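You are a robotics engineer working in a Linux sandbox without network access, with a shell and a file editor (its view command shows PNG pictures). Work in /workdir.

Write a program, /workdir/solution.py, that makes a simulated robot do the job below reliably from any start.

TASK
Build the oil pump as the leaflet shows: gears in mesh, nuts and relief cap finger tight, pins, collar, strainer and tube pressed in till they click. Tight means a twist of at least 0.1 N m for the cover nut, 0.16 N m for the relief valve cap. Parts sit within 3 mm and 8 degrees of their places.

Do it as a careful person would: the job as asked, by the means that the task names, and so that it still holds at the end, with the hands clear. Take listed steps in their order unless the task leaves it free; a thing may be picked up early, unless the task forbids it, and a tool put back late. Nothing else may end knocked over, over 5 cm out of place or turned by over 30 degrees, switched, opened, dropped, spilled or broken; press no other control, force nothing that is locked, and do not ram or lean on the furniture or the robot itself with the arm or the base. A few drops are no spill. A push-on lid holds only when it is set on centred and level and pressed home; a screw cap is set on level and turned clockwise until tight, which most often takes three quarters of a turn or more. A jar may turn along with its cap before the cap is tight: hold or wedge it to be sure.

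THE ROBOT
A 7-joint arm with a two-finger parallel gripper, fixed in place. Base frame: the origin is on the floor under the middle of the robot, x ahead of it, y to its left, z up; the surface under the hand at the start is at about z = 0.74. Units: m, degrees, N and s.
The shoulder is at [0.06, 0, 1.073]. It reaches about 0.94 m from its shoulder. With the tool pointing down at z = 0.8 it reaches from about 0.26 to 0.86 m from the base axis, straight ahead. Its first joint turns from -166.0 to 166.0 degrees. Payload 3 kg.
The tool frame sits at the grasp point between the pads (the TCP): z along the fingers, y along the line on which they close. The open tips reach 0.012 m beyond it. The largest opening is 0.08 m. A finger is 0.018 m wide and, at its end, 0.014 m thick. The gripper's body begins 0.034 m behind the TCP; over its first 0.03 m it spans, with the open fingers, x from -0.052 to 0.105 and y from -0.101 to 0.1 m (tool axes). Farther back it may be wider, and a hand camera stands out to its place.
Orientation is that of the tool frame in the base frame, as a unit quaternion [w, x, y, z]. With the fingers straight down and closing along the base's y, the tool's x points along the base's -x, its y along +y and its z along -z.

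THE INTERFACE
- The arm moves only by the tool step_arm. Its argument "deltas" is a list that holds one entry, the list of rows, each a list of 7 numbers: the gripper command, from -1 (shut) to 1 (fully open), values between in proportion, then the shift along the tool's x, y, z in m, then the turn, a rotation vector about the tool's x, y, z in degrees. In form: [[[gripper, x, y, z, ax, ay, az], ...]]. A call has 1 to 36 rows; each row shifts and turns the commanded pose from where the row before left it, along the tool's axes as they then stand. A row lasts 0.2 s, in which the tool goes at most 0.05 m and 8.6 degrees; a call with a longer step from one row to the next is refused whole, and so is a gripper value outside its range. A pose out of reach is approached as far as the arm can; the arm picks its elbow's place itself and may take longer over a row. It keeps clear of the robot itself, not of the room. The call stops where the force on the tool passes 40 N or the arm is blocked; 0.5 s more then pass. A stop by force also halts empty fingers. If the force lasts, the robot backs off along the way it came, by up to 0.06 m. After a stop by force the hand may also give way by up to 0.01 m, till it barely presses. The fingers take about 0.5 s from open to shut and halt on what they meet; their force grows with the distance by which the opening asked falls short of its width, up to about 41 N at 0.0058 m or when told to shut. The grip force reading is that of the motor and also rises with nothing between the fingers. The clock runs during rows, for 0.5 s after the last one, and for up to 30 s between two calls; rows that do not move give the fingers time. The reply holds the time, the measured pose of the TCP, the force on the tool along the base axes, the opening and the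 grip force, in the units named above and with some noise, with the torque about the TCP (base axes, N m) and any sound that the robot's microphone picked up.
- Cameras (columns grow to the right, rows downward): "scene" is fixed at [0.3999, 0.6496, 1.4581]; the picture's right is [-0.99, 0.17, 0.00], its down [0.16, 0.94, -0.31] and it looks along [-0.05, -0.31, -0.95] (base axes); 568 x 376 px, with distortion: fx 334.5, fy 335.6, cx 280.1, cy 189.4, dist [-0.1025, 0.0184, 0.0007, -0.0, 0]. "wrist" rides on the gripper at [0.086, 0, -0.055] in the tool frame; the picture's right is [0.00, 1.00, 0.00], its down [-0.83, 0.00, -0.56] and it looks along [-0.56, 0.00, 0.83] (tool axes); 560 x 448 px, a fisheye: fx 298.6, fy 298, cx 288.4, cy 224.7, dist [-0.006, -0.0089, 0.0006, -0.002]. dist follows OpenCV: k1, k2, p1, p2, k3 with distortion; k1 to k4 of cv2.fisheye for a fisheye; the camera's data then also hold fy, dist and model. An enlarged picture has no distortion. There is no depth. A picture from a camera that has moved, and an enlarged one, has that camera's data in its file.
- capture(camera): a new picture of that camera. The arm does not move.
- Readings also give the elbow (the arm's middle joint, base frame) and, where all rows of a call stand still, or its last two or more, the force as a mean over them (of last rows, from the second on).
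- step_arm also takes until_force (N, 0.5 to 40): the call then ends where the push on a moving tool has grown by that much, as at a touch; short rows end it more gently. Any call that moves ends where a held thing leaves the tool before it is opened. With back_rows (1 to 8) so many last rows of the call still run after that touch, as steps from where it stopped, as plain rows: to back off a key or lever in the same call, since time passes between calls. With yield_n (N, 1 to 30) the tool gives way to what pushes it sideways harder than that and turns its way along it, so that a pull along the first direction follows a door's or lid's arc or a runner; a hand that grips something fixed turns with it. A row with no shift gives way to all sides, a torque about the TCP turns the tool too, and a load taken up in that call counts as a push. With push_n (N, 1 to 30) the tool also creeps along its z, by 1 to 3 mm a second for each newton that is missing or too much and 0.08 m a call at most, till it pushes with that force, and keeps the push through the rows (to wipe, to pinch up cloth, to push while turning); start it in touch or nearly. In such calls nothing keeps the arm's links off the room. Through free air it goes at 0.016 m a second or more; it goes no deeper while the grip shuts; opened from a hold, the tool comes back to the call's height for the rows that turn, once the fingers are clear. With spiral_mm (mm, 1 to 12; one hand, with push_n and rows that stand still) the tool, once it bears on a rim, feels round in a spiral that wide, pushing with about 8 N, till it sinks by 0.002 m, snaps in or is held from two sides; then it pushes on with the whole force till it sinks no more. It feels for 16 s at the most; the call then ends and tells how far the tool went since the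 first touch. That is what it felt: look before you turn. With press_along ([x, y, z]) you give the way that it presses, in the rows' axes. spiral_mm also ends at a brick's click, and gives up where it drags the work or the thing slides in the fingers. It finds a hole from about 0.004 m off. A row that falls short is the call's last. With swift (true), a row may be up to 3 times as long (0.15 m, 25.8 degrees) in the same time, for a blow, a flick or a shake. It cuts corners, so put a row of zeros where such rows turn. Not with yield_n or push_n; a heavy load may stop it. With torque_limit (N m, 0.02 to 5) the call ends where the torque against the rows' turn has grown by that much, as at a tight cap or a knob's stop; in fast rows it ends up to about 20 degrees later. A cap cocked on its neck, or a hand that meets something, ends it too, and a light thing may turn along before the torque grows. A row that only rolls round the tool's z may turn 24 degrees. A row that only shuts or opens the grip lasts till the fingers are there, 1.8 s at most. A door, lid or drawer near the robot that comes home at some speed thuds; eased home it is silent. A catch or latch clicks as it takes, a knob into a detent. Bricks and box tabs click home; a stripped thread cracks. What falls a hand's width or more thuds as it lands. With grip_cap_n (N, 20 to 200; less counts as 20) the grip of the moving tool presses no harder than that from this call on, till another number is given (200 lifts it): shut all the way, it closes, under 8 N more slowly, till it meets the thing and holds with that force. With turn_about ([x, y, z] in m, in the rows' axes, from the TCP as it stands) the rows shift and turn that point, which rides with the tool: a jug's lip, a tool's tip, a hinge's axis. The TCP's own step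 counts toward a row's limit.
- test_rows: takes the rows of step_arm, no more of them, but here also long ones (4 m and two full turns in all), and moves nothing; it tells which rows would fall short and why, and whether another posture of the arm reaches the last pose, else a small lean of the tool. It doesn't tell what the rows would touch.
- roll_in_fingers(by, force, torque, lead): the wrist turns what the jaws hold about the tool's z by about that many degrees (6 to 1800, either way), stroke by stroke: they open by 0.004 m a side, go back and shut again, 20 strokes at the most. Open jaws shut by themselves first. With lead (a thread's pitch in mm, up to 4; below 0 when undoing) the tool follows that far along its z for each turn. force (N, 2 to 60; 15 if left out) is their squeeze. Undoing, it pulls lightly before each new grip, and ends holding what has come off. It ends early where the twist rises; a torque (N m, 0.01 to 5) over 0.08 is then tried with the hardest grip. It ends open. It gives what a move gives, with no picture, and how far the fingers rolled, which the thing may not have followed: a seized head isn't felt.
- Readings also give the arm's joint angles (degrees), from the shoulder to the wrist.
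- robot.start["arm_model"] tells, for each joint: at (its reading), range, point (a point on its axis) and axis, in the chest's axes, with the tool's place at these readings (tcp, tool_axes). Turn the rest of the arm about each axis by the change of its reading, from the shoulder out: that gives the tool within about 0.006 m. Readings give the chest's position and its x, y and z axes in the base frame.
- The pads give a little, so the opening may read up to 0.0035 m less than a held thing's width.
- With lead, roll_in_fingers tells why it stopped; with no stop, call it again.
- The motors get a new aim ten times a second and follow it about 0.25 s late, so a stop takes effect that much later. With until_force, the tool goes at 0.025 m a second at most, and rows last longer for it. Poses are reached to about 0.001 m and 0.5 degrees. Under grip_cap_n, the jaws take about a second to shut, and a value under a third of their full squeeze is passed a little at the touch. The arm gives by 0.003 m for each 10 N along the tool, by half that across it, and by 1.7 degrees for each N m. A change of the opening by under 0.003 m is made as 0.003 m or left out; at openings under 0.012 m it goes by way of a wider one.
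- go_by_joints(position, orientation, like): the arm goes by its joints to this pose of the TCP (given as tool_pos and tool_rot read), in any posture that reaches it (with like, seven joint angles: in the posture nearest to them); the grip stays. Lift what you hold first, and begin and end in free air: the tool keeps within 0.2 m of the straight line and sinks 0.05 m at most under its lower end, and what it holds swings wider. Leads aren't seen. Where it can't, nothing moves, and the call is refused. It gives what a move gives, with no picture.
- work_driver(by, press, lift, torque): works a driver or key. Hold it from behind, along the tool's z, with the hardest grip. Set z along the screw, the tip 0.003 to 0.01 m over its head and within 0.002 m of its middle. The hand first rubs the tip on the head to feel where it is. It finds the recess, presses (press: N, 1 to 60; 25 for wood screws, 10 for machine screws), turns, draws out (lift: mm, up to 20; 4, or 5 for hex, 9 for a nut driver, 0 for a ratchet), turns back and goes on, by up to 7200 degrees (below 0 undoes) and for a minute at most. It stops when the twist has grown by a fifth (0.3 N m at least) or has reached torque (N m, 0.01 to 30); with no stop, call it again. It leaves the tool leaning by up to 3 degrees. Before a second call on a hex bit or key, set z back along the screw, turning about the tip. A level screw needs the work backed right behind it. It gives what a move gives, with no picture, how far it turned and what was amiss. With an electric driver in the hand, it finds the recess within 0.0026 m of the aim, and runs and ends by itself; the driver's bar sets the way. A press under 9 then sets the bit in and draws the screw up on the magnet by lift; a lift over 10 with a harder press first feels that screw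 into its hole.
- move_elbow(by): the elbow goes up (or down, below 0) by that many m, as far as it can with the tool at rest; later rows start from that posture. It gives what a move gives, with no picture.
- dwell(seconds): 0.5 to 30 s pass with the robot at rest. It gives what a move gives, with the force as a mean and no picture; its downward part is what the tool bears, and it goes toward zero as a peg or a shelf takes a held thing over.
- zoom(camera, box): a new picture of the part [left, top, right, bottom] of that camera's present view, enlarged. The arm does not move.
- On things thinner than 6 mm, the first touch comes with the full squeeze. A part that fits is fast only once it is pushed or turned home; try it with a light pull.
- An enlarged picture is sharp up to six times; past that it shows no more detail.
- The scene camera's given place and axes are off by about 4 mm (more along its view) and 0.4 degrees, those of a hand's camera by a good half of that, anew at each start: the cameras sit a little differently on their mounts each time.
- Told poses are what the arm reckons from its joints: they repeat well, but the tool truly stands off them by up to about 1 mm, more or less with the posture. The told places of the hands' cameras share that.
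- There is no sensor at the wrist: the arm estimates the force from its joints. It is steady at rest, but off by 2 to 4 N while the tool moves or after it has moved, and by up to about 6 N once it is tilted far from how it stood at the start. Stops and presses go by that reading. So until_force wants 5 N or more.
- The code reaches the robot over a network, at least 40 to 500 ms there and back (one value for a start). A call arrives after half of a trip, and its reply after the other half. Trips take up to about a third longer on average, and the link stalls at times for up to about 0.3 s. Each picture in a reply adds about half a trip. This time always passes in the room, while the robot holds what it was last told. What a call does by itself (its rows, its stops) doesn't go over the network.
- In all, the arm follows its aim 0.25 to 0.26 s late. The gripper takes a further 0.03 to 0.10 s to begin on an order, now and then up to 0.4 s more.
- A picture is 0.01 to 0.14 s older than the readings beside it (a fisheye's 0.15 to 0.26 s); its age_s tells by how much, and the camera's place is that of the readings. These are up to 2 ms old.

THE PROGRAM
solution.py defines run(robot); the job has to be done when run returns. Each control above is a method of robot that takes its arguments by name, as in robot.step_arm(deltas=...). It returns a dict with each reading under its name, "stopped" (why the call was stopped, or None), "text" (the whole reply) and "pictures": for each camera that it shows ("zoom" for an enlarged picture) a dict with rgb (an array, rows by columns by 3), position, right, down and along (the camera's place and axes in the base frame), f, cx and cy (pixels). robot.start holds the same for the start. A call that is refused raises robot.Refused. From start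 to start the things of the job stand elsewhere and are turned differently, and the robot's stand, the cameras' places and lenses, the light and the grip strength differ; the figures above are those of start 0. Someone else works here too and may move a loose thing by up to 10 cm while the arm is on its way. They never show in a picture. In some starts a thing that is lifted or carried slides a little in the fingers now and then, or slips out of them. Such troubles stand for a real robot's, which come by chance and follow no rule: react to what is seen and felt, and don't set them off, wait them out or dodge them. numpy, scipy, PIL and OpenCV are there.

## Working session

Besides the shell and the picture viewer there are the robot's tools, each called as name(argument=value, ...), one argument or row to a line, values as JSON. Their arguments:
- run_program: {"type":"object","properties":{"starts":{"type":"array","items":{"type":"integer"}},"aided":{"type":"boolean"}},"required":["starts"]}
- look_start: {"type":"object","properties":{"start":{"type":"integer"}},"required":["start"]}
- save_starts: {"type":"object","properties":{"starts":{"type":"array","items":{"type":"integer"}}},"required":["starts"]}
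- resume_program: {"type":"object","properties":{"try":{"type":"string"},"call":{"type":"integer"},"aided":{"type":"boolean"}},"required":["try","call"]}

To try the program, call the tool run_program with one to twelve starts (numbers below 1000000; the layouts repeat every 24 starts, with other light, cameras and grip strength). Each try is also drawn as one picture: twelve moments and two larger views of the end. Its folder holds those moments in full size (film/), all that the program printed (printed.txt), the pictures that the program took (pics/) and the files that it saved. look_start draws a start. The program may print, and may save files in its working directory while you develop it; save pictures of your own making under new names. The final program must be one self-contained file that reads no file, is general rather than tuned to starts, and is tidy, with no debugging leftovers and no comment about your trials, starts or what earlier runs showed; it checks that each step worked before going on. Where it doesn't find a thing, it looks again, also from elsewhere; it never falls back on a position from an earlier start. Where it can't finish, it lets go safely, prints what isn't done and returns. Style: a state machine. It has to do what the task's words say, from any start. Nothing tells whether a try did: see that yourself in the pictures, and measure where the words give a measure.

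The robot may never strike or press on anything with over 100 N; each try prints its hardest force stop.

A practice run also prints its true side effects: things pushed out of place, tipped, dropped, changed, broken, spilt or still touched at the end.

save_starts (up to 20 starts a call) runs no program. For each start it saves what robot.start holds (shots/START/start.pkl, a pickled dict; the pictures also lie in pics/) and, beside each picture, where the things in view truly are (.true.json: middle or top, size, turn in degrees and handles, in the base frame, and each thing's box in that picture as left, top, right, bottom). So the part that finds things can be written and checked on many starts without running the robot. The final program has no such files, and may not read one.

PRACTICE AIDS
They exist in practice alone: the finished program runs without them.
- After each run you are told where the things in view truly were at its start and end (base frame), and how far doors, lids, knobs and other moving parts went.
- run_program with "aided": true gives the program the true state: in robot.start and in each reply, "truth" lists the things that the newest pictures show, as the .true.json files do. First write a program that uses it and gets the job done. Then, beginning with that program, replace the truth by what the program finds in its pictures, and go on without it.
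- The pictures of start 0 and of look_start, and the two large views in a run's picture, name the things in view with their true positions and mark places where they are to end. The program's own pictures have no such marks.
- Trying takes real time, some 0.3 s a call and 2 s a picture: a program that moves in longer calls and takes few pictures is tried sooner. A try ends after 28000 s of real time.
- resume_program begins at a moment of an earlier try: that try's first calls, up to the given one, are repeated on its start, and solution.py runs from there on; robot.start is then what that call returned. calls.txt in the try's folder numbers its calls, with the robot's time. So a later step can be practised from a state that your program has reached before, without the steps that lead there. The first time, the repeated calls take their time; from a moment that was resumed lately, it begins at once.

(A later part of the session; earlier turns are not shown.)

```bash
cd /workdir; cat dev/harness.py dev/joblog.py dev/off.py dev/sumlog.py dev/f.sh dev/t_detect.py; ls runs | tail -30; ls data; cat /tmp/t_boards.py
```

```text
# ================= dev harness (not part of the final program)
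import pickle,time,os,sys,traceback,base64,zlib,json
from PIL import Image
np.set_printoptions(precision=2,suppress=True,linewidth=200)
LOG=None
def log(*a):
    global LOG
    LOG=LOG or open('log.txt','a')
    print(*a,file=LOG,flush=True)
class Spy:
    """counts and logs the calls"""
    def __init__(s,robot,n=0): s.r=robot;s.n=n;s.start=robot.start;s.Refused=robot.Refused;s.truth={};s.t=0;s.last=None
    def __getattr__(s,name):
        f=getattr(s.r,name)
        def g(**k):
            try: r=f(**k)
            except s.r.Refused as e: log('   REFUSED',name,str(e)[:300],k if name!='step_arm' else '','from',s.last);raise
            s.n+=1;s.t=r.get('time_s',s.t);s.last=(r['tool_pos'],r['tool_rot'],r['joint angles']) if 'tool_pos' in r else s.last
            if r.get('truth'): s.truth=r['truth']
            opts={a:b for a,b in k.items() if a not in('deltas','position','orientation','like','box','camera','seconds')}
            known=('time_s','tool_pos','tool_rot','ft_force','ft_torque','opening','grip_force','joint angles','elbow','chest position','chest axes','mean force','text','pictures','stopped','truth')
            more={a:b for a,b in r.items() if a not in known and not a.startswith(("joints allow","stopped in","stops so far"))}
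            if name!='zoom' and (VERBOSE or set(opts)-{'until_force'} or r.get('stopped') or more):
                log(f'   [{s.n} t{s.t:.1f}] {name}',len(k['deltas'][0]) if 'deltas' in k else '',opts,'p',np.round(1000*np.array(r['tool_pos']),1),'F',np.round(r.get('mean force',r['ft_force']),1),'M',np.round(r['ft_torque'],2),f"w {1000*r['opening']:.1f} g {r['grip_force']:.0f}",(r.get('stopped') or '')[:90],more or '')
            if TEXT and opts: log('      TEXT',r['text'].replace('\n',' | '))
            return r
        return g
VERBOSE=False;TEXT=False
class Pk(pickle.Pickler):
    def persistent_id(s,o):
        if isinstance(o,Spy): return 'robot'
        if isinstance(o,type) and o.__name__ in globals() and globals()[o.__name__] is o and o.__module__==__name__: return 'cls:'+o.__name__
        if isinstance(o,(Space,Planner,View)): return 'none'
        if isinstance(o,Seat): return 'seat:%d'%[id(x) for x in SEATS].index(id(o))
class Un(pickle.Unpickler):
    def persistent_load(s,p):
        return s.spy if p=='robot' else None if p=='none' else SEATS[int(p[5:])] if p.startswith('seat:') else globals()[p[4:]]
def checkpoint(obj,spy,tag):
    with open(f'ck_{spy.n:04d}_{tag}.pkl','wb') as f: Pk(f).dump(obj)
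def restore(path,robot):
    u=Un(open(path,'rb'));u.spy=Spy(robot,int(os.path.basename(path)[3:7]));return u.load(),u.spy
_picture=Arm.picture
def picture(self,point,size):
    v=_picture(self,point,size);n=self.robot.n;v.n=n;v.truth=self.robot.truth
    cv2.imwrite(f'v{n:04d}.jpg',v.rgb[:,:,::-1],[cv2.IMWRITE_JPEG_QUALITY,97,cv2.IMWRITE_JPEG_SAMPLING_FACTOR,cv2.IMWRITE_JPEG_SAMPLING_FACTOR_444])
    with open('views.jsonl','a') as f: f.write(json.dumps(dict(n=n,told=v.told.tolist(),f=v.f,c=v.centre.tolist(),opening=v.opening,mount=self.camera.mount.tolist(),corr=self.camera.correction.tolist(),mat=self.camera.mat.tolist(),truth=v.truth))+'\n')
    return v
Arm.picture=picture
def show(t): return f'{t.name} q{t.quality:.2f} at {t.centre.round(1)} lean {lean_of(t.pose):.1f}'
def resume(path,robot):
    w,spy=restore(path,robot);p=getattr(w,'place',w);p.map_bench(p.ground);return w,spy
def true_of(spy,name,near=None):
    N={'dowel pin':'pin','idler spindle':'spindle','idler gear':'idler gear','drive gear':'drive gear','pump cover':'cover','cover nut':'nut','relief plunger':'plunger','relief spring':'spring','relief valve cap':'cap','drive sprocket':'sprocket','retaining collar':'collar','outlet tube':'tube','pickup strainer':'strainer','oil pump body':'body'}
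    tr=spy.truth['things'] if isinstance(spy.truth,dict) and spy.truth else spy.truth
    c=[t for t in tr if N.get(t['name'])==name]
    if not c: return 'truth: none'
    t=min(c,key=lambda t:np.linalg.norm(1000*np.array(t['centre'])-near)) if near is not None else c[0]
    return f"truth {1000*np.array(t['centre'])} yaw {t['yaw']} tilt {t['tilt']} "+str({k:v for k,v in t.items() if k not in('name','centre','size','yaw','tilt','box')})
def overlay(tag,view,things,hiders=()):
    im=view.rgb.copy()
    for t in things:
        e=find_edges(t.shape,t.pose,view,0.6,hiders,most=500)
        if e:
            for u in view.project(apply(t.pose,e.points)): cv2.circle(im,tuple(np.round(u*8).astype(int).tolist()),5,(255,0,0),-1,cv2.LINE_AA,3)
    cv2.putText(im,tag,(4,16),0,.6,(255,255,0));cv2.imwrite(f'o{view.n:04d}_{tag}.jpg',im[:,:,::-1])
_snap=Workplace.snap
def snap(self,point,size):
    self.last_view=_snap(self,point,size);return self.last_view
Workplace.snap=snap
_inspect=Hand.inspect
def inspect(self,*a,**k):
    h=self.place.hold;before=h.pose.copy();r=_inspect(self,*a,**k);v=self.place.last_view;c=SHAPES[h.name].centre
    log(' inspect',h.name,'support',r,'moved',apply(h.pose,c)-apply(before,c),'turned',rotation_vector(h.pose@inverse(before)),'centre in tool',apply(h.pose,c),'world',apply(v.tool@h.pose,c),f'lean {lean_of(v.tool@h.pose):.1f}',true_of(self.arm.robot,h.name,apply(v.tool@h.pose,c)))
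    overlay('hand',v,[Thing(h.name,v.tool@h.pose)],[(t.shape,t.pose) for t in hand_things(v.tool,v.opening)]);return r
Hand.inspect=inspect
_sight=Hand.sight
def sight(self,thing,*a,**k):
    r=_sight(self,thing,*a,**k);log(' sight',show(thing),'->',r and show(r),true_of(self.arm.robot,thing.name,thing.centre));overlay('sight',self.place.last_view,[r or thing]);return r
Hand.sight=sight

# ---- logging of the job
def _wrap_state(name):
    f=getattr(Job,name)
    def g(self):
        spy=self.arm.robot;t0=time.process_time()
        if name=='choose' and not self.efforts: checkpoint(self,spy,f's{len(self.place.fitted)}')
        try: r=f(self)
        except Trouble as e: log(f'[{spy.n} t{spy.t:.0f}] {name} TROUBLE',e);raise
        except Exception: log(f'[{spy.n} t{spy.t:.0f}] {name} CRASH',traceback.format_exc());raise
        extra=f'{show(self.part)} {self.purpose.name} joints {self.pick.joints.round()}' if r is State.APPROACH else ''
        log(f'[{spy.n} t{spy.t:.0f}] step {len(self.place.fitted)} {name} -> {r.name} cpu {time.process_time()-t0:.1f}',extra)
        if name in('survey','search'):
            for t in self.place.loose: log('     ',show(t))
            log('      missing',self.place.missing(self.needed))
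        return r
    setattr(Job,name,g)
for _s in State:
    if _s is not State.END: _wrap_state(_s.name.lower())
_measure=Fitter.measure
def measure(self,seat,view):
    r=_measure(self,seat,view);T=self.place.body.pose@r.pose
    log(' measure',seat.name,f'q {r.quality:.2f}',r.pose[:3,3],'home',seat.home,f'yaw {heading(r.pose[:3,0]):.1f}',true_of(self.arm.robot,seat.name,apply(T,r.shape.centre)));overlay('in',view,[Thing(seat.name,T)],self.place.hiders(view));return r
Fitter.measure=measure
_insert=Fitter.insert
def insert(self,seat):
    r=_insert(self,seat);log(' inserted',seat.name,f'to {r:.1f}','at',(inverse(self.place.body.pose)@self.arm.tool@self.place.hold.pose)[:2,3]-seat.at);return r
Fitter.insert=insert
_fb=Workplace.follow_body
def follow_body(self):
    B=self.body.pose;r=_fb(self);v=self.last_view;h=self.hiders(v,but='body')
    log(' body',r,self.body.pose[:3,3]-B[:3,3],f'{rotation_vector(self.body.pose@inverse(B))[2]:.2f} support {edge_support(self.body.shape,self.body.pose,[v],lambda _:h):.2f}');return r
Workplace.follow_body=follow_body
_fs=Fitter.find_square
def find_square(self):
    _fs(self);p=self.fitted('drive gear');log(' square',heading(p.pose[:3,0]));overlay('square',self.place.last_view,[Thing('square',self.place.body.pose@p.pose)])
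Fitter.find_square=find_square
def run(robot):
    t0=time.time()
    if 'CK' in globals():
        job,spy=resume(CK,robot);state=State.CHOOSE
    else:
        job=Job(Spy(robot));state=State.SURVEY
    while state is not State.END and len(job.place.fitted)<globals().get('STOP',99):
        state=job.advance(state)
    log('END fitted',len(job.place.fitted),'real',round(time.time()-t0),'cpu',round(time.process_time()))
"""offline: everything of the solution + loaders"""
import os;os.environ['OPENBLAS_NUM_THREADS']='1'
import sys,glob,json,pickle,time
import numpy as np
np.set_printoptions(precision=2,suppress=True,linewidth=170)
sys.path.insert(0,'/workdir/dev')
from mont import mont
for _f in sorted(glob.glob('/workdir/dev/src/*.py')): exec(compile(open(_f).read(),_f,'exec'))
def load_views(d,camera=None):
    L=json.load(open(d+'/log.json'));cam=camera or Camera(np.array(L[0]['mount']));V=[]
    for e in L:
        p={k:(np.array(v) if isinstance(v,list) else v) for k,v in e['pic'].items()}
        p['rgb']=cv2.imread(d+'/'+e['file'])[:,:,::-1].copy()
        v=View(p,cam,e['opening']);v.e=e;v.name=e['name'];V.append(v)
    return cam,V
def start_of(n): return pickle.load(open(f'/workdir/shots/{n}/start.pkl','rb'))
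def truth_of(n):
    out=[]
    srcs=[json.load(open(f)) for f in glob.glob(f'/workdir/shots/{n}/pics/*.true.json')]
    srcs+=[e['truth'] for e in json.load(open(f'/workdir/data/{n}/log.json')) if e.get('truth')]
    for s in srcs:
        for t in (s['things'] if isinstance(s,dict) else s):
            if 'centre' in t and not any(o['name']==t['name'] and np.linalg.norm(np.subtract(o['centre'],t['centre']))<.01 for o in out): out.append(t)
    return out
def draw(shape,T,view,occ=(),im=None,k=1.0,col=(255,0,0)):
    if im is None: im=cv2.resize(view.rgb,None,fx=k,fy=k,interpolation=cv2.INTER_CUBIC)
    e=find_edges(shape,T,view,0.6,occ,most=4000)
    if e is None: return im
    for u,o in zip(view.project(apply(T,e.points)),e.outline):
        u=(u+.5)*k-.5
        cv2.circle(im,(int(round(u[0]*8)),int(round(u[1]*8))),5,col if o else (255,255,0),-1,cv2.LINE_AA,3)
    return im
def sheet(path,ims,cols):
    h=max(i.shape[0] for i in ims);w=max(i.shape[1] for i in ims);rows=-(-len(ims)//cols)
    out=np.zeros((rows*h,cols*w,3),np.uint8)
    for k,i in enumerate(ims): out[k//cols*h:k//cols*h+i.shape[0],k%cols*w:k%cols*w+i.shape[1]]=i
    cv2.imwrite(path,out[:,:,::-1])
NAME={'dowel pin':'pin','idler spindle':'spindle','idler gear':'idler gear','drive gear':'drive gear','pump cover':'cover','cover nut':'nut','relief plunger':'plunger','relief spring':'spring','relief valve cap':'cap','drive sprocket':'sprocket','retaining collar':'collar','outlet tube':'tube','pickup strainer':'strainer'}
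ALL=['pin']*2+['nut']*4+[n for n in PARTS if n not in('pin','nut')]
def scene(n):
    cam,V=load_views(f'/workdir/data/{n}');cam.mount[:3,3]=(85.8,0,-55)
    cam.correction,table,known=pickle.load(open('/workdir/data/large.pkl','rb'))[n]
    g=Ground(table,V[:2]);known=[Thing(*k) for k in known];g.lay(known[1:]);known[0]=climb(known[0],[Evidence(v,[],g) for v in V if v.name in('over','tile')])
    return cam,V,g,known
def crop(thing,view,size=150,others=()):
    c=view.project(thing.centre);r=max(thing.shape.radius*1.35,18)*view.scale(thing.centre);k=size/(2*r)
    im=cv2.warpAffine(view.rgb,np.array([[k,0,-k*(c[0]-r)],[0,k,-k*(c[1]-r)]]),(size,size),flags=cv2.INTER_CUBIC)
    im=np.clip(im*(150/np.percentile(im,90)),0,255).astype(np.uint8)
    for t in (thing,*others):
        e=find_edges(t.shape,t.pose,view,0.6,most=160)
        if e:
            for u in view.project(apply(t.pose,e.points)): cv2.circle(im,tuple(np.round((u-c+r)*k*8).astype(int).tolist()),4,(255,0,0),-1,cv2.LINE_AA,3)
    cv2.putText(im,f'{thing.name[:6]} {thing.quality:.2f}',(2,10),0,.38,(255,255,0));return im
def ck(path):
    """offline: a checkpoint of the harness"""
    if 'restore' not in globals(): exec(compile(open('/workdir/dev/harness.py').read(),'harness','exec'),globals())
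    class R: start=None;Refused=Exception
    return resume(path,R)[0]
def run_views(d,camera=None):
    out={}
    for l in open(d+'/views.jsonl'):
        e=json.loads(l);T=np.array(e['told']);cam=camera or Camera(np.array(e['mount']),np.array(e['corr']),np.array(e['mat']))
        out[e['n']]=(lambda e=e,T=T,cam=cam:View(dict(right=T[:3,0],down=T[:3,1],along=T[:3,2],position=T[:3,3]/1000,f=e['f'],cx=e['c'][0],cy=e['c'][1],rgb=cv2.imread(f"{d}/v{e['n']:04d}.jpg")[:,:,::-1].copy()),cam,e['opening']))
    return out
import sys,re,glob
def nums(s): return [float(x) for x in re.findall(r'-?\d+\.?\d*(?:e-?\d+)?',s)]
for pat in sys.argv[1:]:
  for d in sorted(glob.glob(f'/workdir/runs/{pat}*')):
    print('==',d.split('/')[-1]);last='';times=[]
    for l in open(d+'/log.txt'):
        l=l.rstrip()
        m=re.match(r'\[(\d+) t(\d+)\] (.*)',l)
        if m: last=f'[{m[1]} t{m[2]}]'
        if m and 'check -> CHOOSE' in l: times.append(int(m[2]))
        out=None
        if any(k in l for k in('TROUBLE','CRASH','REFUSED','Traceback','  File','Error','END fitted','-> SEARCH','search ->','-> FINISH','SHIFT','NOTE')): out=l[:230]
        elif 'missing [' in l and 'missing []' not in l: out=l
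        elif 'passed its limit' in l or 'left the tool' in l or 'blocked' in l or 'thud' in l or 'short' in l or 'crack' in l: out=re.sub(r" \{.*?\} p "," p ",l)[:230]
        elif "'spiral_mm'" in l and "'push_n': 8" in l: out=last+' spiral '+l[l.index('} p')+2:][:45]
        elif l.startswith(' measure'):
            v=nums(l[l.index(' q '):l.index('yaw')])
            if (v[0]<0.7 or abs(v[3]-v[4])>1.2) and 'plunger' not in l: out=last+l[:150]
        elif l.startswith(' inspect'):
            v=nums(l[l.index('support'):l.index('centre in')])
            if v[0]<0.65 or max(map(abs,v[1:4]))>1.5 or max(map(abs,v[4:7]))>4: out=last+re.sub(r'(\d\.\d\d)\d+',r'\1',l[:l.index('centre in')]+l[l.index('lean'):])[:200]
        elif l.startswith(' body'):
            v=nums(l)
            if 'False' in l or v[-1]<0.65 or max(map(abs,v[:3]))>1: out=last+l
        elif l.startswith(' inserted'):
            v=nums(l)
            if max(map(abs,v[1:3]))>1: out=last+l
        if out: print(out)
    print('step times',[b-a for a,b in zip([0]+times,times)])
f () 
{ 
    awk -v a=$2 -v b=$3 '{ if (match($0,/^ *\[[0-9]+ t/)) {s=substr($0,RSTART,RLENGTH); gsub(/[^0-9]/,"",s); n=s+0} if (n>=a && n<=b) print }' runs/$1/log.txt | cut -c1-${4:-280}
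}
exec(open('/workdir/dev/off.py').read())
ims=[]
for n in map(int,sys.argv[1:]):
    t0=time.time();cam,V,g,known=scene(n);tiles=[v for v in V if v.name=='tile']
    F=detect(ALL,tiles,known,g);tr=truth_of(n);miss=list(ALL);s=''
    for t in sorted(F,key=lambda t:ALL.index(t.name)):
        miss.remove(t.name);c=[u for u in tr if NAME.get(u['name'])==t.name]
        u=min(c,key=lambda u:np.linalg.norm(1000*np.array(u['centre'])-t.centre)) if c else None
        tilt=angle_between(t.axis,Z)
        if u is not None:
            d=np.linalg.norm(1000*np.array(u['centre'])+[0,0,1]-t.centre);dt=min(abs(tilt-u['tilt']),abs(180-tilt-u['tilt']) if KINDS[t.name].reversible else 999)
            if d>2.7 or dt>6 or t.quality<.6: s+=f' [{t.name} q{t.quality:.2f} d{d:.1f} tilt {tilt:.0f}/{u["tilt"]}]'
        else: s+=f' ({t.name} q{t.quality:.2f} tilt {tilt:.0f})'
    rest=[]
    print(n,round(time.time()-t0),'s missing',miss,s,[round(t.quality,2) for t in F if t.name=='nut'],flush=True)
    pickle.dump([(t.name,t.pose,t.quality) for t in F],open(f'/workdir/data/parts{n}.pkl','wb'))
    bad=[t for t in F if t.quality<.65 or t.name=='spindle']+sorted(rest,key=lambda t:-t.quality)[:2]
    ims+=[crop(t,max(tiles,key=lambda v:v.margin(t.centre)),130) for t in bad]
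    for nm in miss:
        for u in tr:
            if NAME.get(u['name'])==nm:
                t=Thing(nm,shift(*1000*np.array(u['centre'])-SHAPES[nm].centre),-n);ims.append(crop(t,max(tiles,key=lambda v:v.margin(t.centre)),130))
sheet(f'/tmp/s{sys.argv[1]}.png',ims,12)
013_start7
014_start7
015_start7
016_start7
017_start7
018_start7
019_start7
020_start7
021_start7
022_start0
022_start1
022_start2
022_start7
023_start0
023_start1
023_start2
023_start7
024_start0
025_start0
025_start1
025_start2
025_start7
026_start27
026_start28
026_start29
026_start30
026_start32
026_start33
026_start34
026_start35
0
1
10
11
2
3
4
5
6
7
8
9
calib.pkl
large.pkl
parts0.pkl
parts1.pkl
parts10.pkl
parts11.pkl
parts2.pkl
parts3.pkl
parts4.pkl
parts5.pkl
parts6.pkl
parts7.pkl
parts8.pkl
parts9.pkl
world0.pkl
world1.pkl
world10.pkl
world11.pkl
world2.pkl
world3.pkl
world4.pkl
world5.pkl
world6.pkl
world7.pkl
world8.pkl
world9.pkl
exec(open('/workdir/dev/off.py').read())
for d in sorted(glob.glob('/workdir/runs/02[56]*')):
    job=ck(sorted(glob.glob(d+'/ck_*.pkl'))[0]);tr=[]
    for l in open(d+'/views.jsonl'):
        t=json.loads(l)['truth'];t=t['things'] if isinstance(t,dict) and t else t
        for u in t:
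            if ('board' in u['name'] or 'leaflet' in u['name']) and not any(np.allclose(u['centre'],o['centre'],atol=.01) for o in tr): tr.append(u)
    print(d[-7:],[(t.name,t.centre.round().tolist(),round(heading(t.pose[:3,0])),round(float(t.quality),2)) for t in job.place.furniture],'| true',[(u['centre'],u['yaw']) for u in tr])
```

```bash
cd /workdir; python3 dev/sumlog.py 026 2>&1 | cut -c1-220
```

```text
== 026_start27
[114 t186] step 1 choose -> APPROACH cpu 0.3 pin q0.68 at [268.6 487.  746.9] lean 89.7 SHIFT joints [ 67.  32.   0. 129.   0.  19.  82.]
[124 t200] grasp TROUBLE the fingers missed the pin
[126 t203] step 1 choose -> APPROACH cpu 0.2 pin q0.68 at [268.2 487.  747. ] lean 90.1 SHIFT joints [ 67.  32.  -0. 129.  -0.  19.  83.]
[129 t205] step 1 approach -> SEARCH cpu 0.3
[136 t214] step 1 search -> CHOOSE cpu 1.0
[136 t214] step 1 choose -> APPROACH cpu 0.7 pin q0.72 at [210.  468.6 747. ] lean 89.9 SHIFT joints [ 77.  30.  -4. 130. -12.  30. -30.]
[145 t228] grasp TROUBLE the fingers missed the pin
[147 t231] step 1 choose -> APPROACH cpu 0.7 pin q0.72 at [209.6 469.2 747. ] lean 89.8 SHIFT joints [ 77.  29.  -4. 131. -12.  29. -29.]
[405 t728] measure nut q 0.94 [-51.99 -29.75  61.9 ] home 60.4 yaw 14.9 truth [373. 380. 807.] yaw 59.0 tilt 0 {'foot_top_z': [0.801, 0.813]}
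[430 t759] measure nut q 0.90 [-52.15  30.32  61.79] home 60.4 yaw -15.0 truth [331. 423. 807.] yaw -151.0 tilt 0 {'foot_top_z': [0.801, 0.813]}
[436 t765] inspect nut support 0.89 moved [-0.22  0.04 -1.66] turned [0.2  0.16 0.  ] lean 0.3 truth [710. 532. 776.] yaw 124.0 tilt 0 {'foot_top_z': [0.77, 0.78]}
[477 t819] measure nut q 0.94 [ 51.97 -30.03  62.16] home 60.4 yaw -14.4 truth [448. 451. 807.] yaw -151.0 tilt 0 {'foot_top_z': [0.801, 0.813]}
   [643 t1125.9] step_arm 2 p [375.2 424.2 852.6] F [2.3 2.3 2.1] M [-0.3   0.4   0.08] w 0.0 g 0 stopped in row 2: the force on the tool passed its limit at 40 N (the readings are from af {'heard': 'snap'}
[761 t1282] step 17 choose -> FINISH cpu 0.0
END fitted 17 real 2264 cpu 102
step times [186, 141, 80, 35, 35, 36, 186, 30, 31, 60, 32, 32, 133, 65, 48, 75, 77]
== 026_start28
[68 t148] inspect pin support 0.70 moved [-1.53  0.03  3.51] turned [0.03 8.85 0.02] lean 80.8 truth [ 92. 396. 775.] yaw -35.0 tilt 90 {'foot_top_z': [0.76, 0.78]}
[75 t159] inspect pin support 0.89 moved [ 1.14  0.06 -2.76] turned [-0.07 -8.76 -0.24] lean 8.8 truth [-108.  673.  779.] yaw -156.0 tilt 171 {'foot_top_z': [0.76, 0.79]}
[124 t241] step 1 choose -> APPROACH cpu 0.2 pin q0.73 at [384.2 711.  747.2] lean 90.4 SHIFT joints [66. 70. -0. 53. -0. 57. 52.]
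[128 t249] inspect pin support 0.90 moved [-0.01  0.03  0.21] turned [-0.36 -6.34  0.  ] lean 90.3 truth [384. 711. 776.] yaw -78.0 tilt 90 {'foot_top_z': [0.77, 0.78]}
[135 t260] inspect pin support 0.90 moved [-1.07  0.08  0.86] turned [-0.05 -7.71  0.03] lean 90.2 truth [260. 686. 772.] yaw -67.0 tilt 90 {'foot_top_z': [0.76, 0.77]}
[204 t380] grasp TROUBLE the fingers missed the spindle
[209 t386] step 2 approach -> SEARCH cpu 0.3
[216 t398] step 2 search -> CHOOSE cpu 0.8
   [272 t487.4] step_arm 2 p [334.1 454.9 808.2] F [-1.  -0.3  1. ] M [ 0.03 -0.17 -0.12] w 0.0 g 29 stopped in row 2: the force on the tool passed its limit at 40 N (the readings are from af {'heard': 'snap'}
[328 t576] measure drive gear q 0.67 [-20.11  -0.19   8.21] home 7.7 yaw -8.9 truth [368. 477. 793.] yaw -12.0 tilt 0 {'foot_top_z': [0.748, 0.838]}
[411 t860] measure nut q 0.92 [-52.09 -29.74  61.97] home 60.4 yaw -0.3 truth [378. 520. 807.] yaw -27.0 tilt 0 {'foot_top_z': [0.801, 0.813]}
[436 t898] measure nut q 0.95 [-51.98  29.98  62.2 ] home 60.4 yaw -0.1 truth [411. 469. 807.] yaw 153.0 tilt 0 {'foot_top_z': [0.801, 0.813]}
[460 t936] measure nut q 0.93 [ 51.74 -30.07  62.02] home 60.4 yaw 14.7 truth [291. 463. 807.] yaw -72.0 tilt 0 {'foot_top_z': [0.801, 0.813]}
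[480 t968] spiral p [409.2 422.6 810.1] F [ 0.7 -0.6  6.4] M [-
[609 t1277] step 15 choose -> APPROACH cpu 0.2 tube q0.79 at [393.5 138.9 752.4] lean 93.1 SHIFT joints [ 33.  19. -10. 154. -33.  14. -33.]
[613 t1284] inspect tube support 0.83 moved [-1.71  0.08  1.25] turned [-0.03 -0.24  0.08] lean 92.6 truth: none
[690 t1406] inspect strainer support 0.89 moved [-1.   -0.22  2.26] turned [-0.01  1.66  0.14] lean 73.7 truth: none
[746 t1501] step 17 choose -> FINISH cpu 0.0
END fitted 17 real 2373 cpu 96
step times [241, 121, 131, 42, 42, 46, 197, 41, 39, 38, 45, 44, 145, 49, 56, 123, 101]
== 026_start29
[109 t198] step 1 choose -> APPROACH cpu 0.1 pin q0.83 at [106.1 839.4 755. ] lean 90.0 SHIFT joints [ 81.  74.   7.  50.  16.  38. -53.]
[120 t213] inspect pin support 0.89 moved [0.07 0.05 0.08] turned [ 0.16 -6.4  -0.26] lean 90.3 truth [305. 337. 772.] yaw -71.0 tilt 90 {'foot_top_z': [0.76, 0.77]}
   REFUSED go_by_joints it found no way there; nothing moved {'position': [0.4984046536174621, 0.1556594433175231, 0.8330012393900424], 'like': [5.542581816880819, 16.63133743596742, 1.1191986615157994, 145.4421350627667
[309 t490] spiral p [363.2 548.8 809.8] F [ 0.5 -1.   6.7] M [-
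[317 t519] measure drive gear q 0.69 [-19.78   0.16   8.05] home 7.7 yaw 13.3 truth [363. 548. 793.] yaw 88.0 tilt 0 {'foot_top_z': [0.748, 0.838]}
[468 t888] measure nut q 0.88 [ 51.95 -29.93  61.73] home 60.4 yaw -0.2 truth [366. 626. 807.] yaw -70.0 tilt 0 {'foot_top_z': [0.801, 0.813]}
   [505 t941.2] go_by_joints  p [324.6 454.1 862.1] F [0.9 0.4 2.8] M [-0.08  0.32 -0.04] w 0.0 g 28 the held thing left the tool; the commanded pose is now the measured one
[505 t941] align TROUBLE the arm was stopped on its way
[507 t944] step 10 recover -> SEARCH cpu 0.0
[514 t952] step 10 search -> CHOOSE cpu 1.4
[514 t952] step 10 choose -> APPROACH cpu 0.8 plunger q0.73 at [345.5 466.  749.1] lean 89.5 SHIFT joints [ 46.  35.  12. 135.   9.  -8. -27.]
[523 t969] grasp TROUBLE the fingers missed the plunger
[525 t972] step 10 choose -> APPROACH cpu 0.8 plunger q0.73 at [345.2 465.9 749. ] lean 90.2 SHIFT joints [ 46.  35.  12. 135.   9.  -8. -27.]
[529 t977] inspect plunger support 0.64 moved [0.3  0.03 0.4 ] turned [ 0.06 -0.35 -0.03] lean 90.0 truth [343. 465. 778.] yaw -17.0 tilt 90 {'foot_top_z': [0.76, 0.78]}
   [537 t989.3] step_arm 3 p [342.3 463.3 858.7] F [ 0. -1. -2.] M [ 0.12  0.18 -0.08] w 0.0 g 28 stopped in row 3: the held thing left the tool; the commanded pose is now the measured one
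[537 t989] set_down TROUBLE the arm was stopped on its way
[539 t992] step 10 recover -> SEARCH cpu 0.0
[546 t1001] step 10 search -> CHOOSE cpu 1.3
[549 t1006] inspect plunger support 0.48 moved [0.85 0.1  0.72] turned [-0.19 -3.54  0.07] lean 3.3 truth [350. 467. 781.] yaw -34.0 tilt 180 {'foot_top_z': [0.77, 0.79]}
[556 t1016] inspect plunger support 0.48 moved [-0.04  0.07  0.06] turned [-0.1  -6.71  0.01] lean 6.9 truth [324. 317. 777.] yaw -15.0 tilt 177 {'foot_top_z': [0.76, 0.78]}
[572 t1038] inspect plunger support 0.55 moved [0.45 0.14 1.11] turned [-0.37 -5.08 -0.02] lean 5.5 truth [326. 316. 781.] yaw 28.0 tilt 179 {'foot_top_z': [0.77, 0.79]}
[579 t1048] inspect plunger support 0.54 moved [-0.03  0.01 -0.03] turned [-0.05 -0.01  0.05] lean 0.2 truth [300. 520. 823.] yaw 79.0 tilt 175 {'foot_top_z': [0.81, 0.83]}
[617 t1102] measure spring q 0.53 [-25.03  67.95  35.2 ] home 36 yaw -0.1 truth [303. 520. 791.] yaw 138.0 tilt 0 {'foot_top_z': [0.776, 0.806]}
[617 t1102] measure spring q 0.59 [-25.    67.99  34.13] home 36 yaw 0.3 truth [303. 520. 791.] yaw 138.0 tilt 0 {'foot_top_z': [0.776, 0.806]}
[636 t1128] inspect cap support 0.88 moved [0.82 0.06 2.85] turned [-0.17  2.6  -0.39] lean 2.4 truth [301. 519. 828.] yaw 141.0 tilt 0 {'foot_top_z': [0.81, 0.84]}
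[644 t1140] spiral p [301.5 519.7 816.1] F [1.4 0.2 6.7] M [-0.1
   [670 t1287.0] go_by_joints  p [667.  266.6 800.9] F [ 0.9 -0.2 -0.7] M [-0.11  0.11 -0.13] w 0.0 g 28 the held thing left the tool; the commanded pose is now the measured one
[670 t1287] align TROUBLE the arm was stopped on its way
[672 t1290] step 13 recover -> SEARCH cpu 0.0
[679 t1298] step 13 search -> CHOOSE cpu 0.8
[704 t1337] measure sprocket q 0.64 [-19.9   -0.04  72.32] home 71.2 yaw 7.8 truth [364. 549. 819.] yaw 89.0 tilt 0 {'foot_top_z': [0.811, 0.828]}
[743 t1389] step 15 choose -> APPROACH cpu 0.2 tube q0.73 at [296.5 406.9 750.1] lean 93.9 SHIFT joints [ 60.  28.  -0. 139.  -0.  13.  11.]
[808 t1488] inserted tube to 27.4 at [ 1.45 -0.22]
   [829 t1529.0] step_arm 1 p [506.8 420.7 827.4] F [-0.2 -0.3  1.8] M [0.04 0.14 0.04] w 0.0 g 28 stopped in row 1: the held thing left the tool; the commanded pose is now the measured one
[829 t1529] set_down TROUBLE the arm was stopped on its way
   [831 t1531.2] step_arm 2 p [507.1 420.6 844. ] F [-0.4 -1.1  0.4] M [ 0.09  0.01 -0.17] w 0.0 g 28 stopped in row 1: the held thing left the tool; the commanded pose is now the measured one
[831 t1531] step 16 recover -> SEARCH cpu 0.0
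[838 t1541] step 16 search -> CHOOSE cpu 2.4
   [872 t1596.6] go_by_joints  p [439.5 362.1 866.5] F [-0.8  1.4  0.3] M [-0.29 -0.01  0.02] w 0.0 g 28 the held thing left the tool; the commanded pose is now the measured one
[872 t1597] align TROUBLE the arm was stopped on its way
[874 t1599] step 16 recover -> SEARCH cpu 0.0
[977 t1740] step 16 search -> FINISH cpu 12.8
      missing ['strainer']
END fitted 16 real 2879 cpu 130
step times [198, 111, 85, 68, 58, 46, 189, 36, 34, 65, 178, 46, 153, 71, 51, 116]
== 026_start30
[65 t93] step 0 survey -> SEARCH cpu 43.0
      missing ['tube']
[126 t196] step 0 search -> CHOOSE cpu 5.3
[129 t204] inspect pin support 0.92 moved [-0.24  0.04  1.81] turned [-0.03  4.97 -0.07] lean 85.2 truth [256. 277. 776.] yaw -116.0 tilt 90 {'foot_top_z': [0.77, 0.78]}
   REFUSED go_by_joints it found no way there; nothing moved {'position': [0.14134072217037374, 0.42432652713298646, 0.8339707845323099], 'like': [107.24668830563706, 19.44994488570554, -11.908699681847466, 138.003985088
[240 t376] measure pin q 0.87 [-55.09   0.    35.29] home 34 yaw 0.1 truth [325. 475. 785.] yaw 131.0 tilt 2 {'foot_top_z': [0.774, 0.796]}
   [297 t455.0] step_arm 2 p [379.2 422.5 809.2] F [-1.1 -2.3  1.6] M [ 0.47 -0.11 -0.01] w 0.0 g 0 stopped in row 2: the force on the tool passed its limit at 40 N (the readings are from af {'heard': 'snap'}
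[372 t561] measure drive gear q 0.69 [-20.08   0.35   8.42] home 7.7 yaw -4.9 truth [349. 450. 793.] yaw -123.0 tilt 0 {'foot_top_z': [0.748, 0.838]}
[385 t578] inspect cover support 0.66 moved [0.19 0.46 7.58] turned [-0.07 -0.42  0.14] lean 0.1 truth [363. 435. 857.] yaw -45.0 tilt 0 {'foot_top_z': [0.84, 0.87]}
[393 t590] spiral p [363.6 435.5 820.3] F [-2.5  0.4  4.2] M [ 
[446 t827] inspect nut support 0.82 moved [0.91 0.03 1.69] turned [-0.18 -0.38 -0.07] lean 0.5 truth [306. 452. 827.] yaw 30.0 tilt 1 {'foot_top_z': [0.82, 0.83]}
[458 t844] measure nut q 0.89 [-52.48 -30.1   62.49] home 60.4 yaw 14.2 truth [305. 452. 807.] yaw 30.0 tilt 0 {'foot_top_z': [0.801, 0.813]}
[458 t844] measure nut q 0.89 [-52.05 -30.07  62.33] home 60.4 yaw 15.6 truth [305. 452. 807.] yaw 30.0 tilt 0 {'foot_top_z': [0.801, 0.813]}
[486 t883] measure nut q 0.96 [-52.02  29.78  62.29] home 60.4 yaw 29.9 truth [348. 494. 807.] yaw -76.0 tilt 0 {'foot_top_z': [0.801, 0.813]}
[520 t927] body True [-1.01 -0.13  0.  ] -0.06 support 0.77
[537 t954] inspect plunger support 0.64 moved [-0.51  0.07 -1.97] turned [-0.51  1.13  0.7 ] lean 178.5 truth [225. 363. 781.] yaw 45.0 tilt 0 {'foot_top_z': [0.77, 0.79]}
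[544 t965] inspect plunger support 0.43 moved [-0.04 -0.08  0.15] turned [-0.   1.3 -0. ] lean 92.5 truth [177. 387. 781.] yaw 52.0 tilt 85 {'foot_top_z': [0.77, 0.79]}
[582 t1021] inspect plunger support 0.61 moved [-0.4   0.    1.45] turned [-0.65 -4.79 -0.02] lean 5.1 truth [176. 387. 781.] yaw 35.0 tilt 180 {'foot_top_z': [0.77, 0.79]}
[589 t1030] inspect plunger support 0.55 moved [0.11 0.05 1.04] turned [-0.22 -0.4  -0.05] lean 0.6 truth [394. 501. 822.] yaw 30.0 tilt 176 {'foot_top_z': [0.81, 0.83]}
[630 t1084] measure spring q 0.82 [-24.96  67.99  34.73] home 36 yaw -0.1 truth [394. 500. 791.] yaw 66.0 tilt 0 {'foot_top_z': [0.776, 0.806]}
[686 t1255] spiral p [348.6 449.2 832.2] F [-1.9 -2.3  6.8] M [ 
[686 t1255] inserted sprocket to 71.3 at [-0.5  -1.49]
[814 t1438] step 16 choose -> APPROACH cpu 0.6 strainer q0.83 at [445.3 572.2 762.1] lean 76.1 SHIFT joints [ 64.  50.  -3.  88. -12.  47. -61.]
[824 t1456] grasp TROUBLE the fingers missed the strainer
[826 t1459] step 16 choose -> APPROACH cpu 0.6 strainer q0.83 at [444.6 571.8 762. ] lean 76.2 SHIFT joints [ 64.  50.  -3.  88. -12.  47. -61.]
[835 t1474] grasp TROUBLE the fingers missed the strainer
[837 t1476] step 16 choose -> APPROACH cpu 0.6 strainer q0.83 at [445.5 574.8 762.1] lean 76.2 SHIFT joints [ 63.  51.  -3.  87. -12.  48. -60.]
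[890 t1550] body True [0.16 0.38 0.  ] -0.03 support 0.63
[914 t1582] step 17 choose -> FINISH cpu 0.0
END fitted 17 real 2711 cpu 126
step times [271, 106, 82, 67, 36, 48, 202, 38, 34, 62, 105, 35, 137, 48, 82, 85, 144]
== 026_start32
[65 t80] step 0 survey -> SEARCH cpu 51.9
      missing ['tube']
[138 t190] step 0 search -> CHOOSE cpu 5.6
      missing ['tube']
[138 t190] step 0 choose -> APPROACH cpu 0.2 pin q0.64 at [377.9 707.1 747.5] lean 90.0 SHIFT joints [66. 69. -0. 56. -0. 55. 34.]
[148 t202] inspect pin support 0.94 moved [ 0.26 -0.    0.92] turned [-0.08  4.11  0.01] lean 89.8 truth [-20. 706. 772.] yaw 28.0 tilt 90 {'foot_top_z': [0.76, 0.77]}
[208 t276] step 1 choose -> SEARCH cpu 2.8
[276 t350] step 1 search -> CHOOSE cpu 5.2
[276 t350] step 1 choose -> SEARCH cpu 3.1
[284 t367] step 1 search -> CHOOSE cpu 1.0
[284 t367] step 1 choose -> SEARCH cpu 2.6
[291 t380] step 1 search -> CHOOSE cpu 1.2
[291 t380] step 1 choose -> SEARCH cpu 1.6
[298 t390] step 1 search -> CHOOSE cpu 1.1
[298 t390] step 1 choose -> APPROACH cpu 0.4 pin q0.52 at [  5.7 598.  749. ] lean 125.1 SHIFT joints [104.  38.  -7. 114. -20.  30. -37.]
[304 t399] inspect pin support 0.58 moved [-0.93  0.06  0.14] turned [0.06 5.63 0.02] lean 91.8 truth [  7. 595. 775.] yaw -119.0 tilt 90 {'foot_top_z': [0.76, 0.78]}
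[311 t408] inspect pin support 0.61 moved [-1.02  0.16  0.96] turned [-0.14 -1.89  0.61] lean 91.2 truth [-68. 646. 772.] yaw -119.0 tilt 90 {'foot_top_z': [0.76, 0.78]}
[372 t487] step 2 choose -> APPROACH cpu 0.3 spindle q0.73 at [213.5 451.7 748.7] lean 89.5 SHIFT joints [ 72.  27.  -0. 139.  -1.  13. -40.]
[383 t501] inspect spindle support 0.78 moved [0.01 0.   0.04] turned [ 0.06 -5.6  -0.38] lean 89.1 truth [164. 401. 773.] yaw 112.0 tilt 90 {'foot_top_z': [0.76, 0.78]}
[404 t526] grasp TROUBLE the spindle slipped out of the fingers
   [406 t528.1] step_arm 2 p [184.4 410.  790.3] F [-0.1  0.8  1.1] M [ 0.1  -0.12  0.1 ] w 0.0 g 28 stopped in row 1: the held thing left the tool; the commanded pose is now the measured one
[406 t528] step 2 recover -> SEARCH cpu 0.0
[414 t540] step 2 search -> CHOOSE cpu 1.1
   [448 t583.4] go_by_joints  p [255.1 519.9 859.7] F [ 1.  -1.3  2.7] M [ 0.28  0.07 -0.04] w 0.0 g 26 the held thing left the tool; the commanded pose is now the measured one
[448 t583] align TROUBLE the arm was stopped on its way
[450 t586] step 2 recover -> SEARCH cpu 0.0
[457 t593] step 2 search -> CHOOSE cpu 0.9
[598 t772] spiral p [408.6 490.1 811.4] F [-1.2 -1.6  7.4] M [0
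[605 t786] measure drive gear q 0.69 [-20.09   0.03   8.69] home 7.7 yaw 3.6 truth [411. 491. 793.] yaw -127.0 tilt 0 {'foot_top_z': [0.748, 0.838]}
[717 t1072] measure nut q 0.89 [-51.91  29.97  61.67] home 60.4 yaw -0.2 truth [402. 448. 807.] yaw -178.0 tilt 0 {'foot_top_z': [0.801, 0.813]}
[719 t1073] step 9 choose -> SEARCH cpu 1.0
[727 t1083] step 9 search -> CHOOSE cpu 1.0
[746 t1106] spiral p [397.8 567.6 816.8] F [ 0.1 -2.   7.9] M [ 
[807 t1179] measure spring q 0.61 [-25.    67.93  35.94] home 36 yaw 0.2 truth [356. 452. 791.] yaw 41.0 tilt 0 {'foot_top_z': [0.776, 0.806]}
   [851 t1329.1] go_by_joints  p [516.9 335.7 875. ] F [-8.3 31.7 14. ] M [-2.52 -0.72 -0.14] w 0.0 g 30 the held thing left the tool; the commanded pose is now the measured one
[851 t1329] align TROUBLE the arm was stopped on its way
[853 t1331] step 13 recover -> SEARCH cpu 0.0
[860 t1339] step 13 search -> CHOOSE cpu 1.2
[881 t1363] spiral p [410.  490.2 832. ] F [ 0.6 -2.2  9.2] M [ 
   REFUSED go_by_joints it found no way there; nothing moved {'position': [0.7730333685216205, 0.16170319322111049, 0.891835780473594], 'like': [1.0641089505256538, 42.915114522185256, 1.8837700499735868, 104.26953472686
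[986 t1496] step 16 choose -> APPROACH cpu 0.2 strainer q0.81 at [248.8 402.  761.5] lean 76.4 SHIFT joints [ 65.  23.  -0. 145.  -0.  11. -74.]
   [999 t1513.5] go_by_joints  p [246.9 403.3 827.5] F [ 1.  -0.5  1.7] M [ 0.23  0.   -0.1 ] w 0.0 g 31 the held thing left the tool; the commanded pose is now the measured one
[999 t1514] set_down TROUBLE the arm was stopped on its way
[1001 t1516] step 16 recover -> SEARCH cpu 0.0
[1008 t1523] step 16 search -> CHOOSE cpu 2.9
[1033 t1559] step 16 approach -> SEARCH cpu 0.3
[1040 t1567] step 16 search -> CHOOSE cpu 3.1
[1050 t1583] inspect strainer support 0.92 moved [-0.58  0.09  1.56] turned [-0.06  2.14 -0.03] lean 2.0 truth [174. 406. 806.] yaw -146.0 tilt 1 {'foot_top_z': [0.76, 0.84]}
[1098 t1641] step 17 choose -> FINISH cpu 0.0
END fitted 17 real 2932 cpu 159
step times [276, 211, 176, 61, 63, 37, 191, 31, 27, 46, 31, 30, 132, 66, 43, 75, 145]
== 026_start33
[85 t142] approach TROUBLE there is no clear way for the arm
[114 t181] step 1 choose -> APPROACH cpu 0.6 pin q0.76 at [271.4 354.  746.8] lean 89.5 SHIFT joints [ 59.  23.  -0. 151.   0.   7. -68.]
[186 t273] measure pin q 0.92 [-55.17   0.04  35.47] home 34 yaw 0.4 truth [418. 439. 785.] yaw -166.0 tilt 176 {'foot_top_z': [0.774, 0.797]}
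[188 t274] step 2 choose -> APPROACH cpu 0.5 spindle q0.86 at [548.2 523.8 747.7] lean 89.6 SHIFT joints [ 47.  56.   0.  81.  -0.  43. -23.]
[198 t287] grasp TROUBLE the fingers missed the spindle
[200 t290] step 2 choose -> APPROACH cpu 0.2 spindle q0.86 at [548.2 523.9 747.7] lean 89.6 SHIFT joints [ 47.  54.   0.  83.   0.  42. -24.]
[203 t292] step 2 approach -> SEARCH cpu 0.3
[210 t300] step 2 search -> CHOOSE cpu 0.8
[420 t704] measure nut q 0.96 [-52.01 -30.24  62.32] home 60.4 yaw 15.0 truth [398. 415. 807.] yaw -30.0 tilt 0 {'foot_top_z': [0.801, 0.813]}
[445 t734] measure nut q 0.96 [-51.92  30.04  62.19] home 60.4 yaw -15.1 truth [441. 457. 807.] yaw -120.0 tilt 0 {'foot_top_z': [0.801, 0.813]}
[490 t782] measure nut q 0.96 [ 52.05 -30.1   62.06] home 60.4 yaw 15.1 truth [472. 341. 807.] yaw 150.0 tilt 0 {'foot_top_z': [0.801, 0.813]}
[522 t819] inspect spring support 0.67 moved [-2.05 -0.14  2.44] turned [  0.01 -10.     0.04] lean 9.7 truth [419. 671. 784.] yaw 22.0 tilt 0 {'foot_top_z': [0.76, 0.79]}
[539 t837] spiral p [489.  468.  812.2] F [ 0.9 -0.3  5.2] M [-
[539 t837] inserted spring to 39.5 at [0.06 4.01]
[546 t850] measure spring q 0.84 [-24.93  67.99  37.8 ] home 36 yaw 0.1 truth [487. 465. 791.] yaw 58.0 tilt 0 {'foot_top_z': [0.776, 0.806]}
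[764 t1206] step 17 choose -> FINISH cpu 0.0
END fitted 17 real 2216 cpu 104
step times [181, 93, 99, 57, 33, 37, 175, 30, 30, 48, 31, 37, 132, 33, 45, 71, 74]
== 026_start34
[89 t158] step 0 approach -> SEARCH cpu 0.3
[96 t168] step 0 search -> CHOOSE cpu 0.8
[96 t168] step 0 choose -> APPROACH cpu 0.3 pin q0.68 at [330.5 280.2 747.3] lean 90.5 SHIFT joints [ 46.  21.   0. 155.   0.   4. -23.]
[167 t270] step 1 choose -> SEARCH cpu 2.9
[174 t283] step 1 search -> CHOOSE cpu 0.8
[174 t283] step 1 choose -> APPROACH cpu 0.1 pin q0.60 at [587.6 445.2 745.8] lean 92.4 SHIFT joints [41. 51. -1. 90.  2. 39. 92.]
[196 t316] step 1 approach -> SEARCH cpu 0.3
[203 t326] step 1 search -> CHOOSE cpu 0.8
[206 t330] step 1 approach -> SEARCH cpu 0.2
[285 t435] step 1 search -> CHOOSE cpu 9.5
[292 t448] grasp TROUBLE the fingers met something over the pin
[301 t460] grasp TROUBLE the fingers met something over the pin
[310 t471] grasp TROUBLE the fingers met something over the pin
[319 t483] grasp TROUBLE the fingers met something over the pin
[328 t494] grasp TROUBLE the fingers met something over the pin
[337 t506] grasp TROUBLE the fingers met something over the pin
[346 t517] grasp TROUBLE the fingers met something over the pin
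[355 t529] grasp TROUBLE the fingers met something over the pin
[364 t540] grasp TROUBLE the fingers met something over the pin
[366 t543] step 1 choose -> FINISH cpu 0.1
END fitted 1 real 859 cpu 80
step times [270]
== 026_start35
[120 t183] step 1 choose -> APPROACH cpu 0.4 pin q0.68 at [291.1 643.7 755. ] lean 81.5 SHIFT joints [ 70.  49.  -0.  93.  -0.  38. -52.]
[194 t270] inspect spindle support 0.84 moved [ 2.52 -0.11  1.1 ] turned [-0.06  6.2  -0.37] lean 74.3 truth [271. 828. 781.] yaw 42.0 tilt 80 {'foot_top_z': [0.76, 0.79]}
[201 t279] inspect spindle support 0.83 moved [-1.83 -0.18 -1.42] turned [ 0.08 -5.03  0.36] lean 5.1 truth [248. 503. 790.] yaw 6.0 tilt 5 {'foot_top_z': [0.76, 0.81]}
[450 t731] measure nut q 0.92 [-51.97  30.09  61.89] home 60.4 yaw 0.0 truth [386. 580. 807.] yaw -134.0 tilt 0 {'foot_top_z': [0.801, 0.813]}
[497 t787] measure nut q 0.89 [ 52.06 -30.25  61.9 ] home 60.4 yaw -0.0 truth [501. 613. 807.] yaw -134.0 tilt 0 {'foot_top_z': [0.801, 0.813]}
[549 t847] measure spring q 0.92 [-25.    67.96  34.41] home 36 yaw 0.4 truth [377. 626. 791.] yaw -89.0 tilt 0 {'foot_top_z': [0.776, 0.806]}
[766 t1205] step 17 choose -> FINISH cpu 0.0
END fitted 17 real 2157 cpu 98
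step times [183, 82, 68, 32, 58, 37, 185, 29, 58, 56, 28, 32, 132, 35, 44, 71, 75]
```

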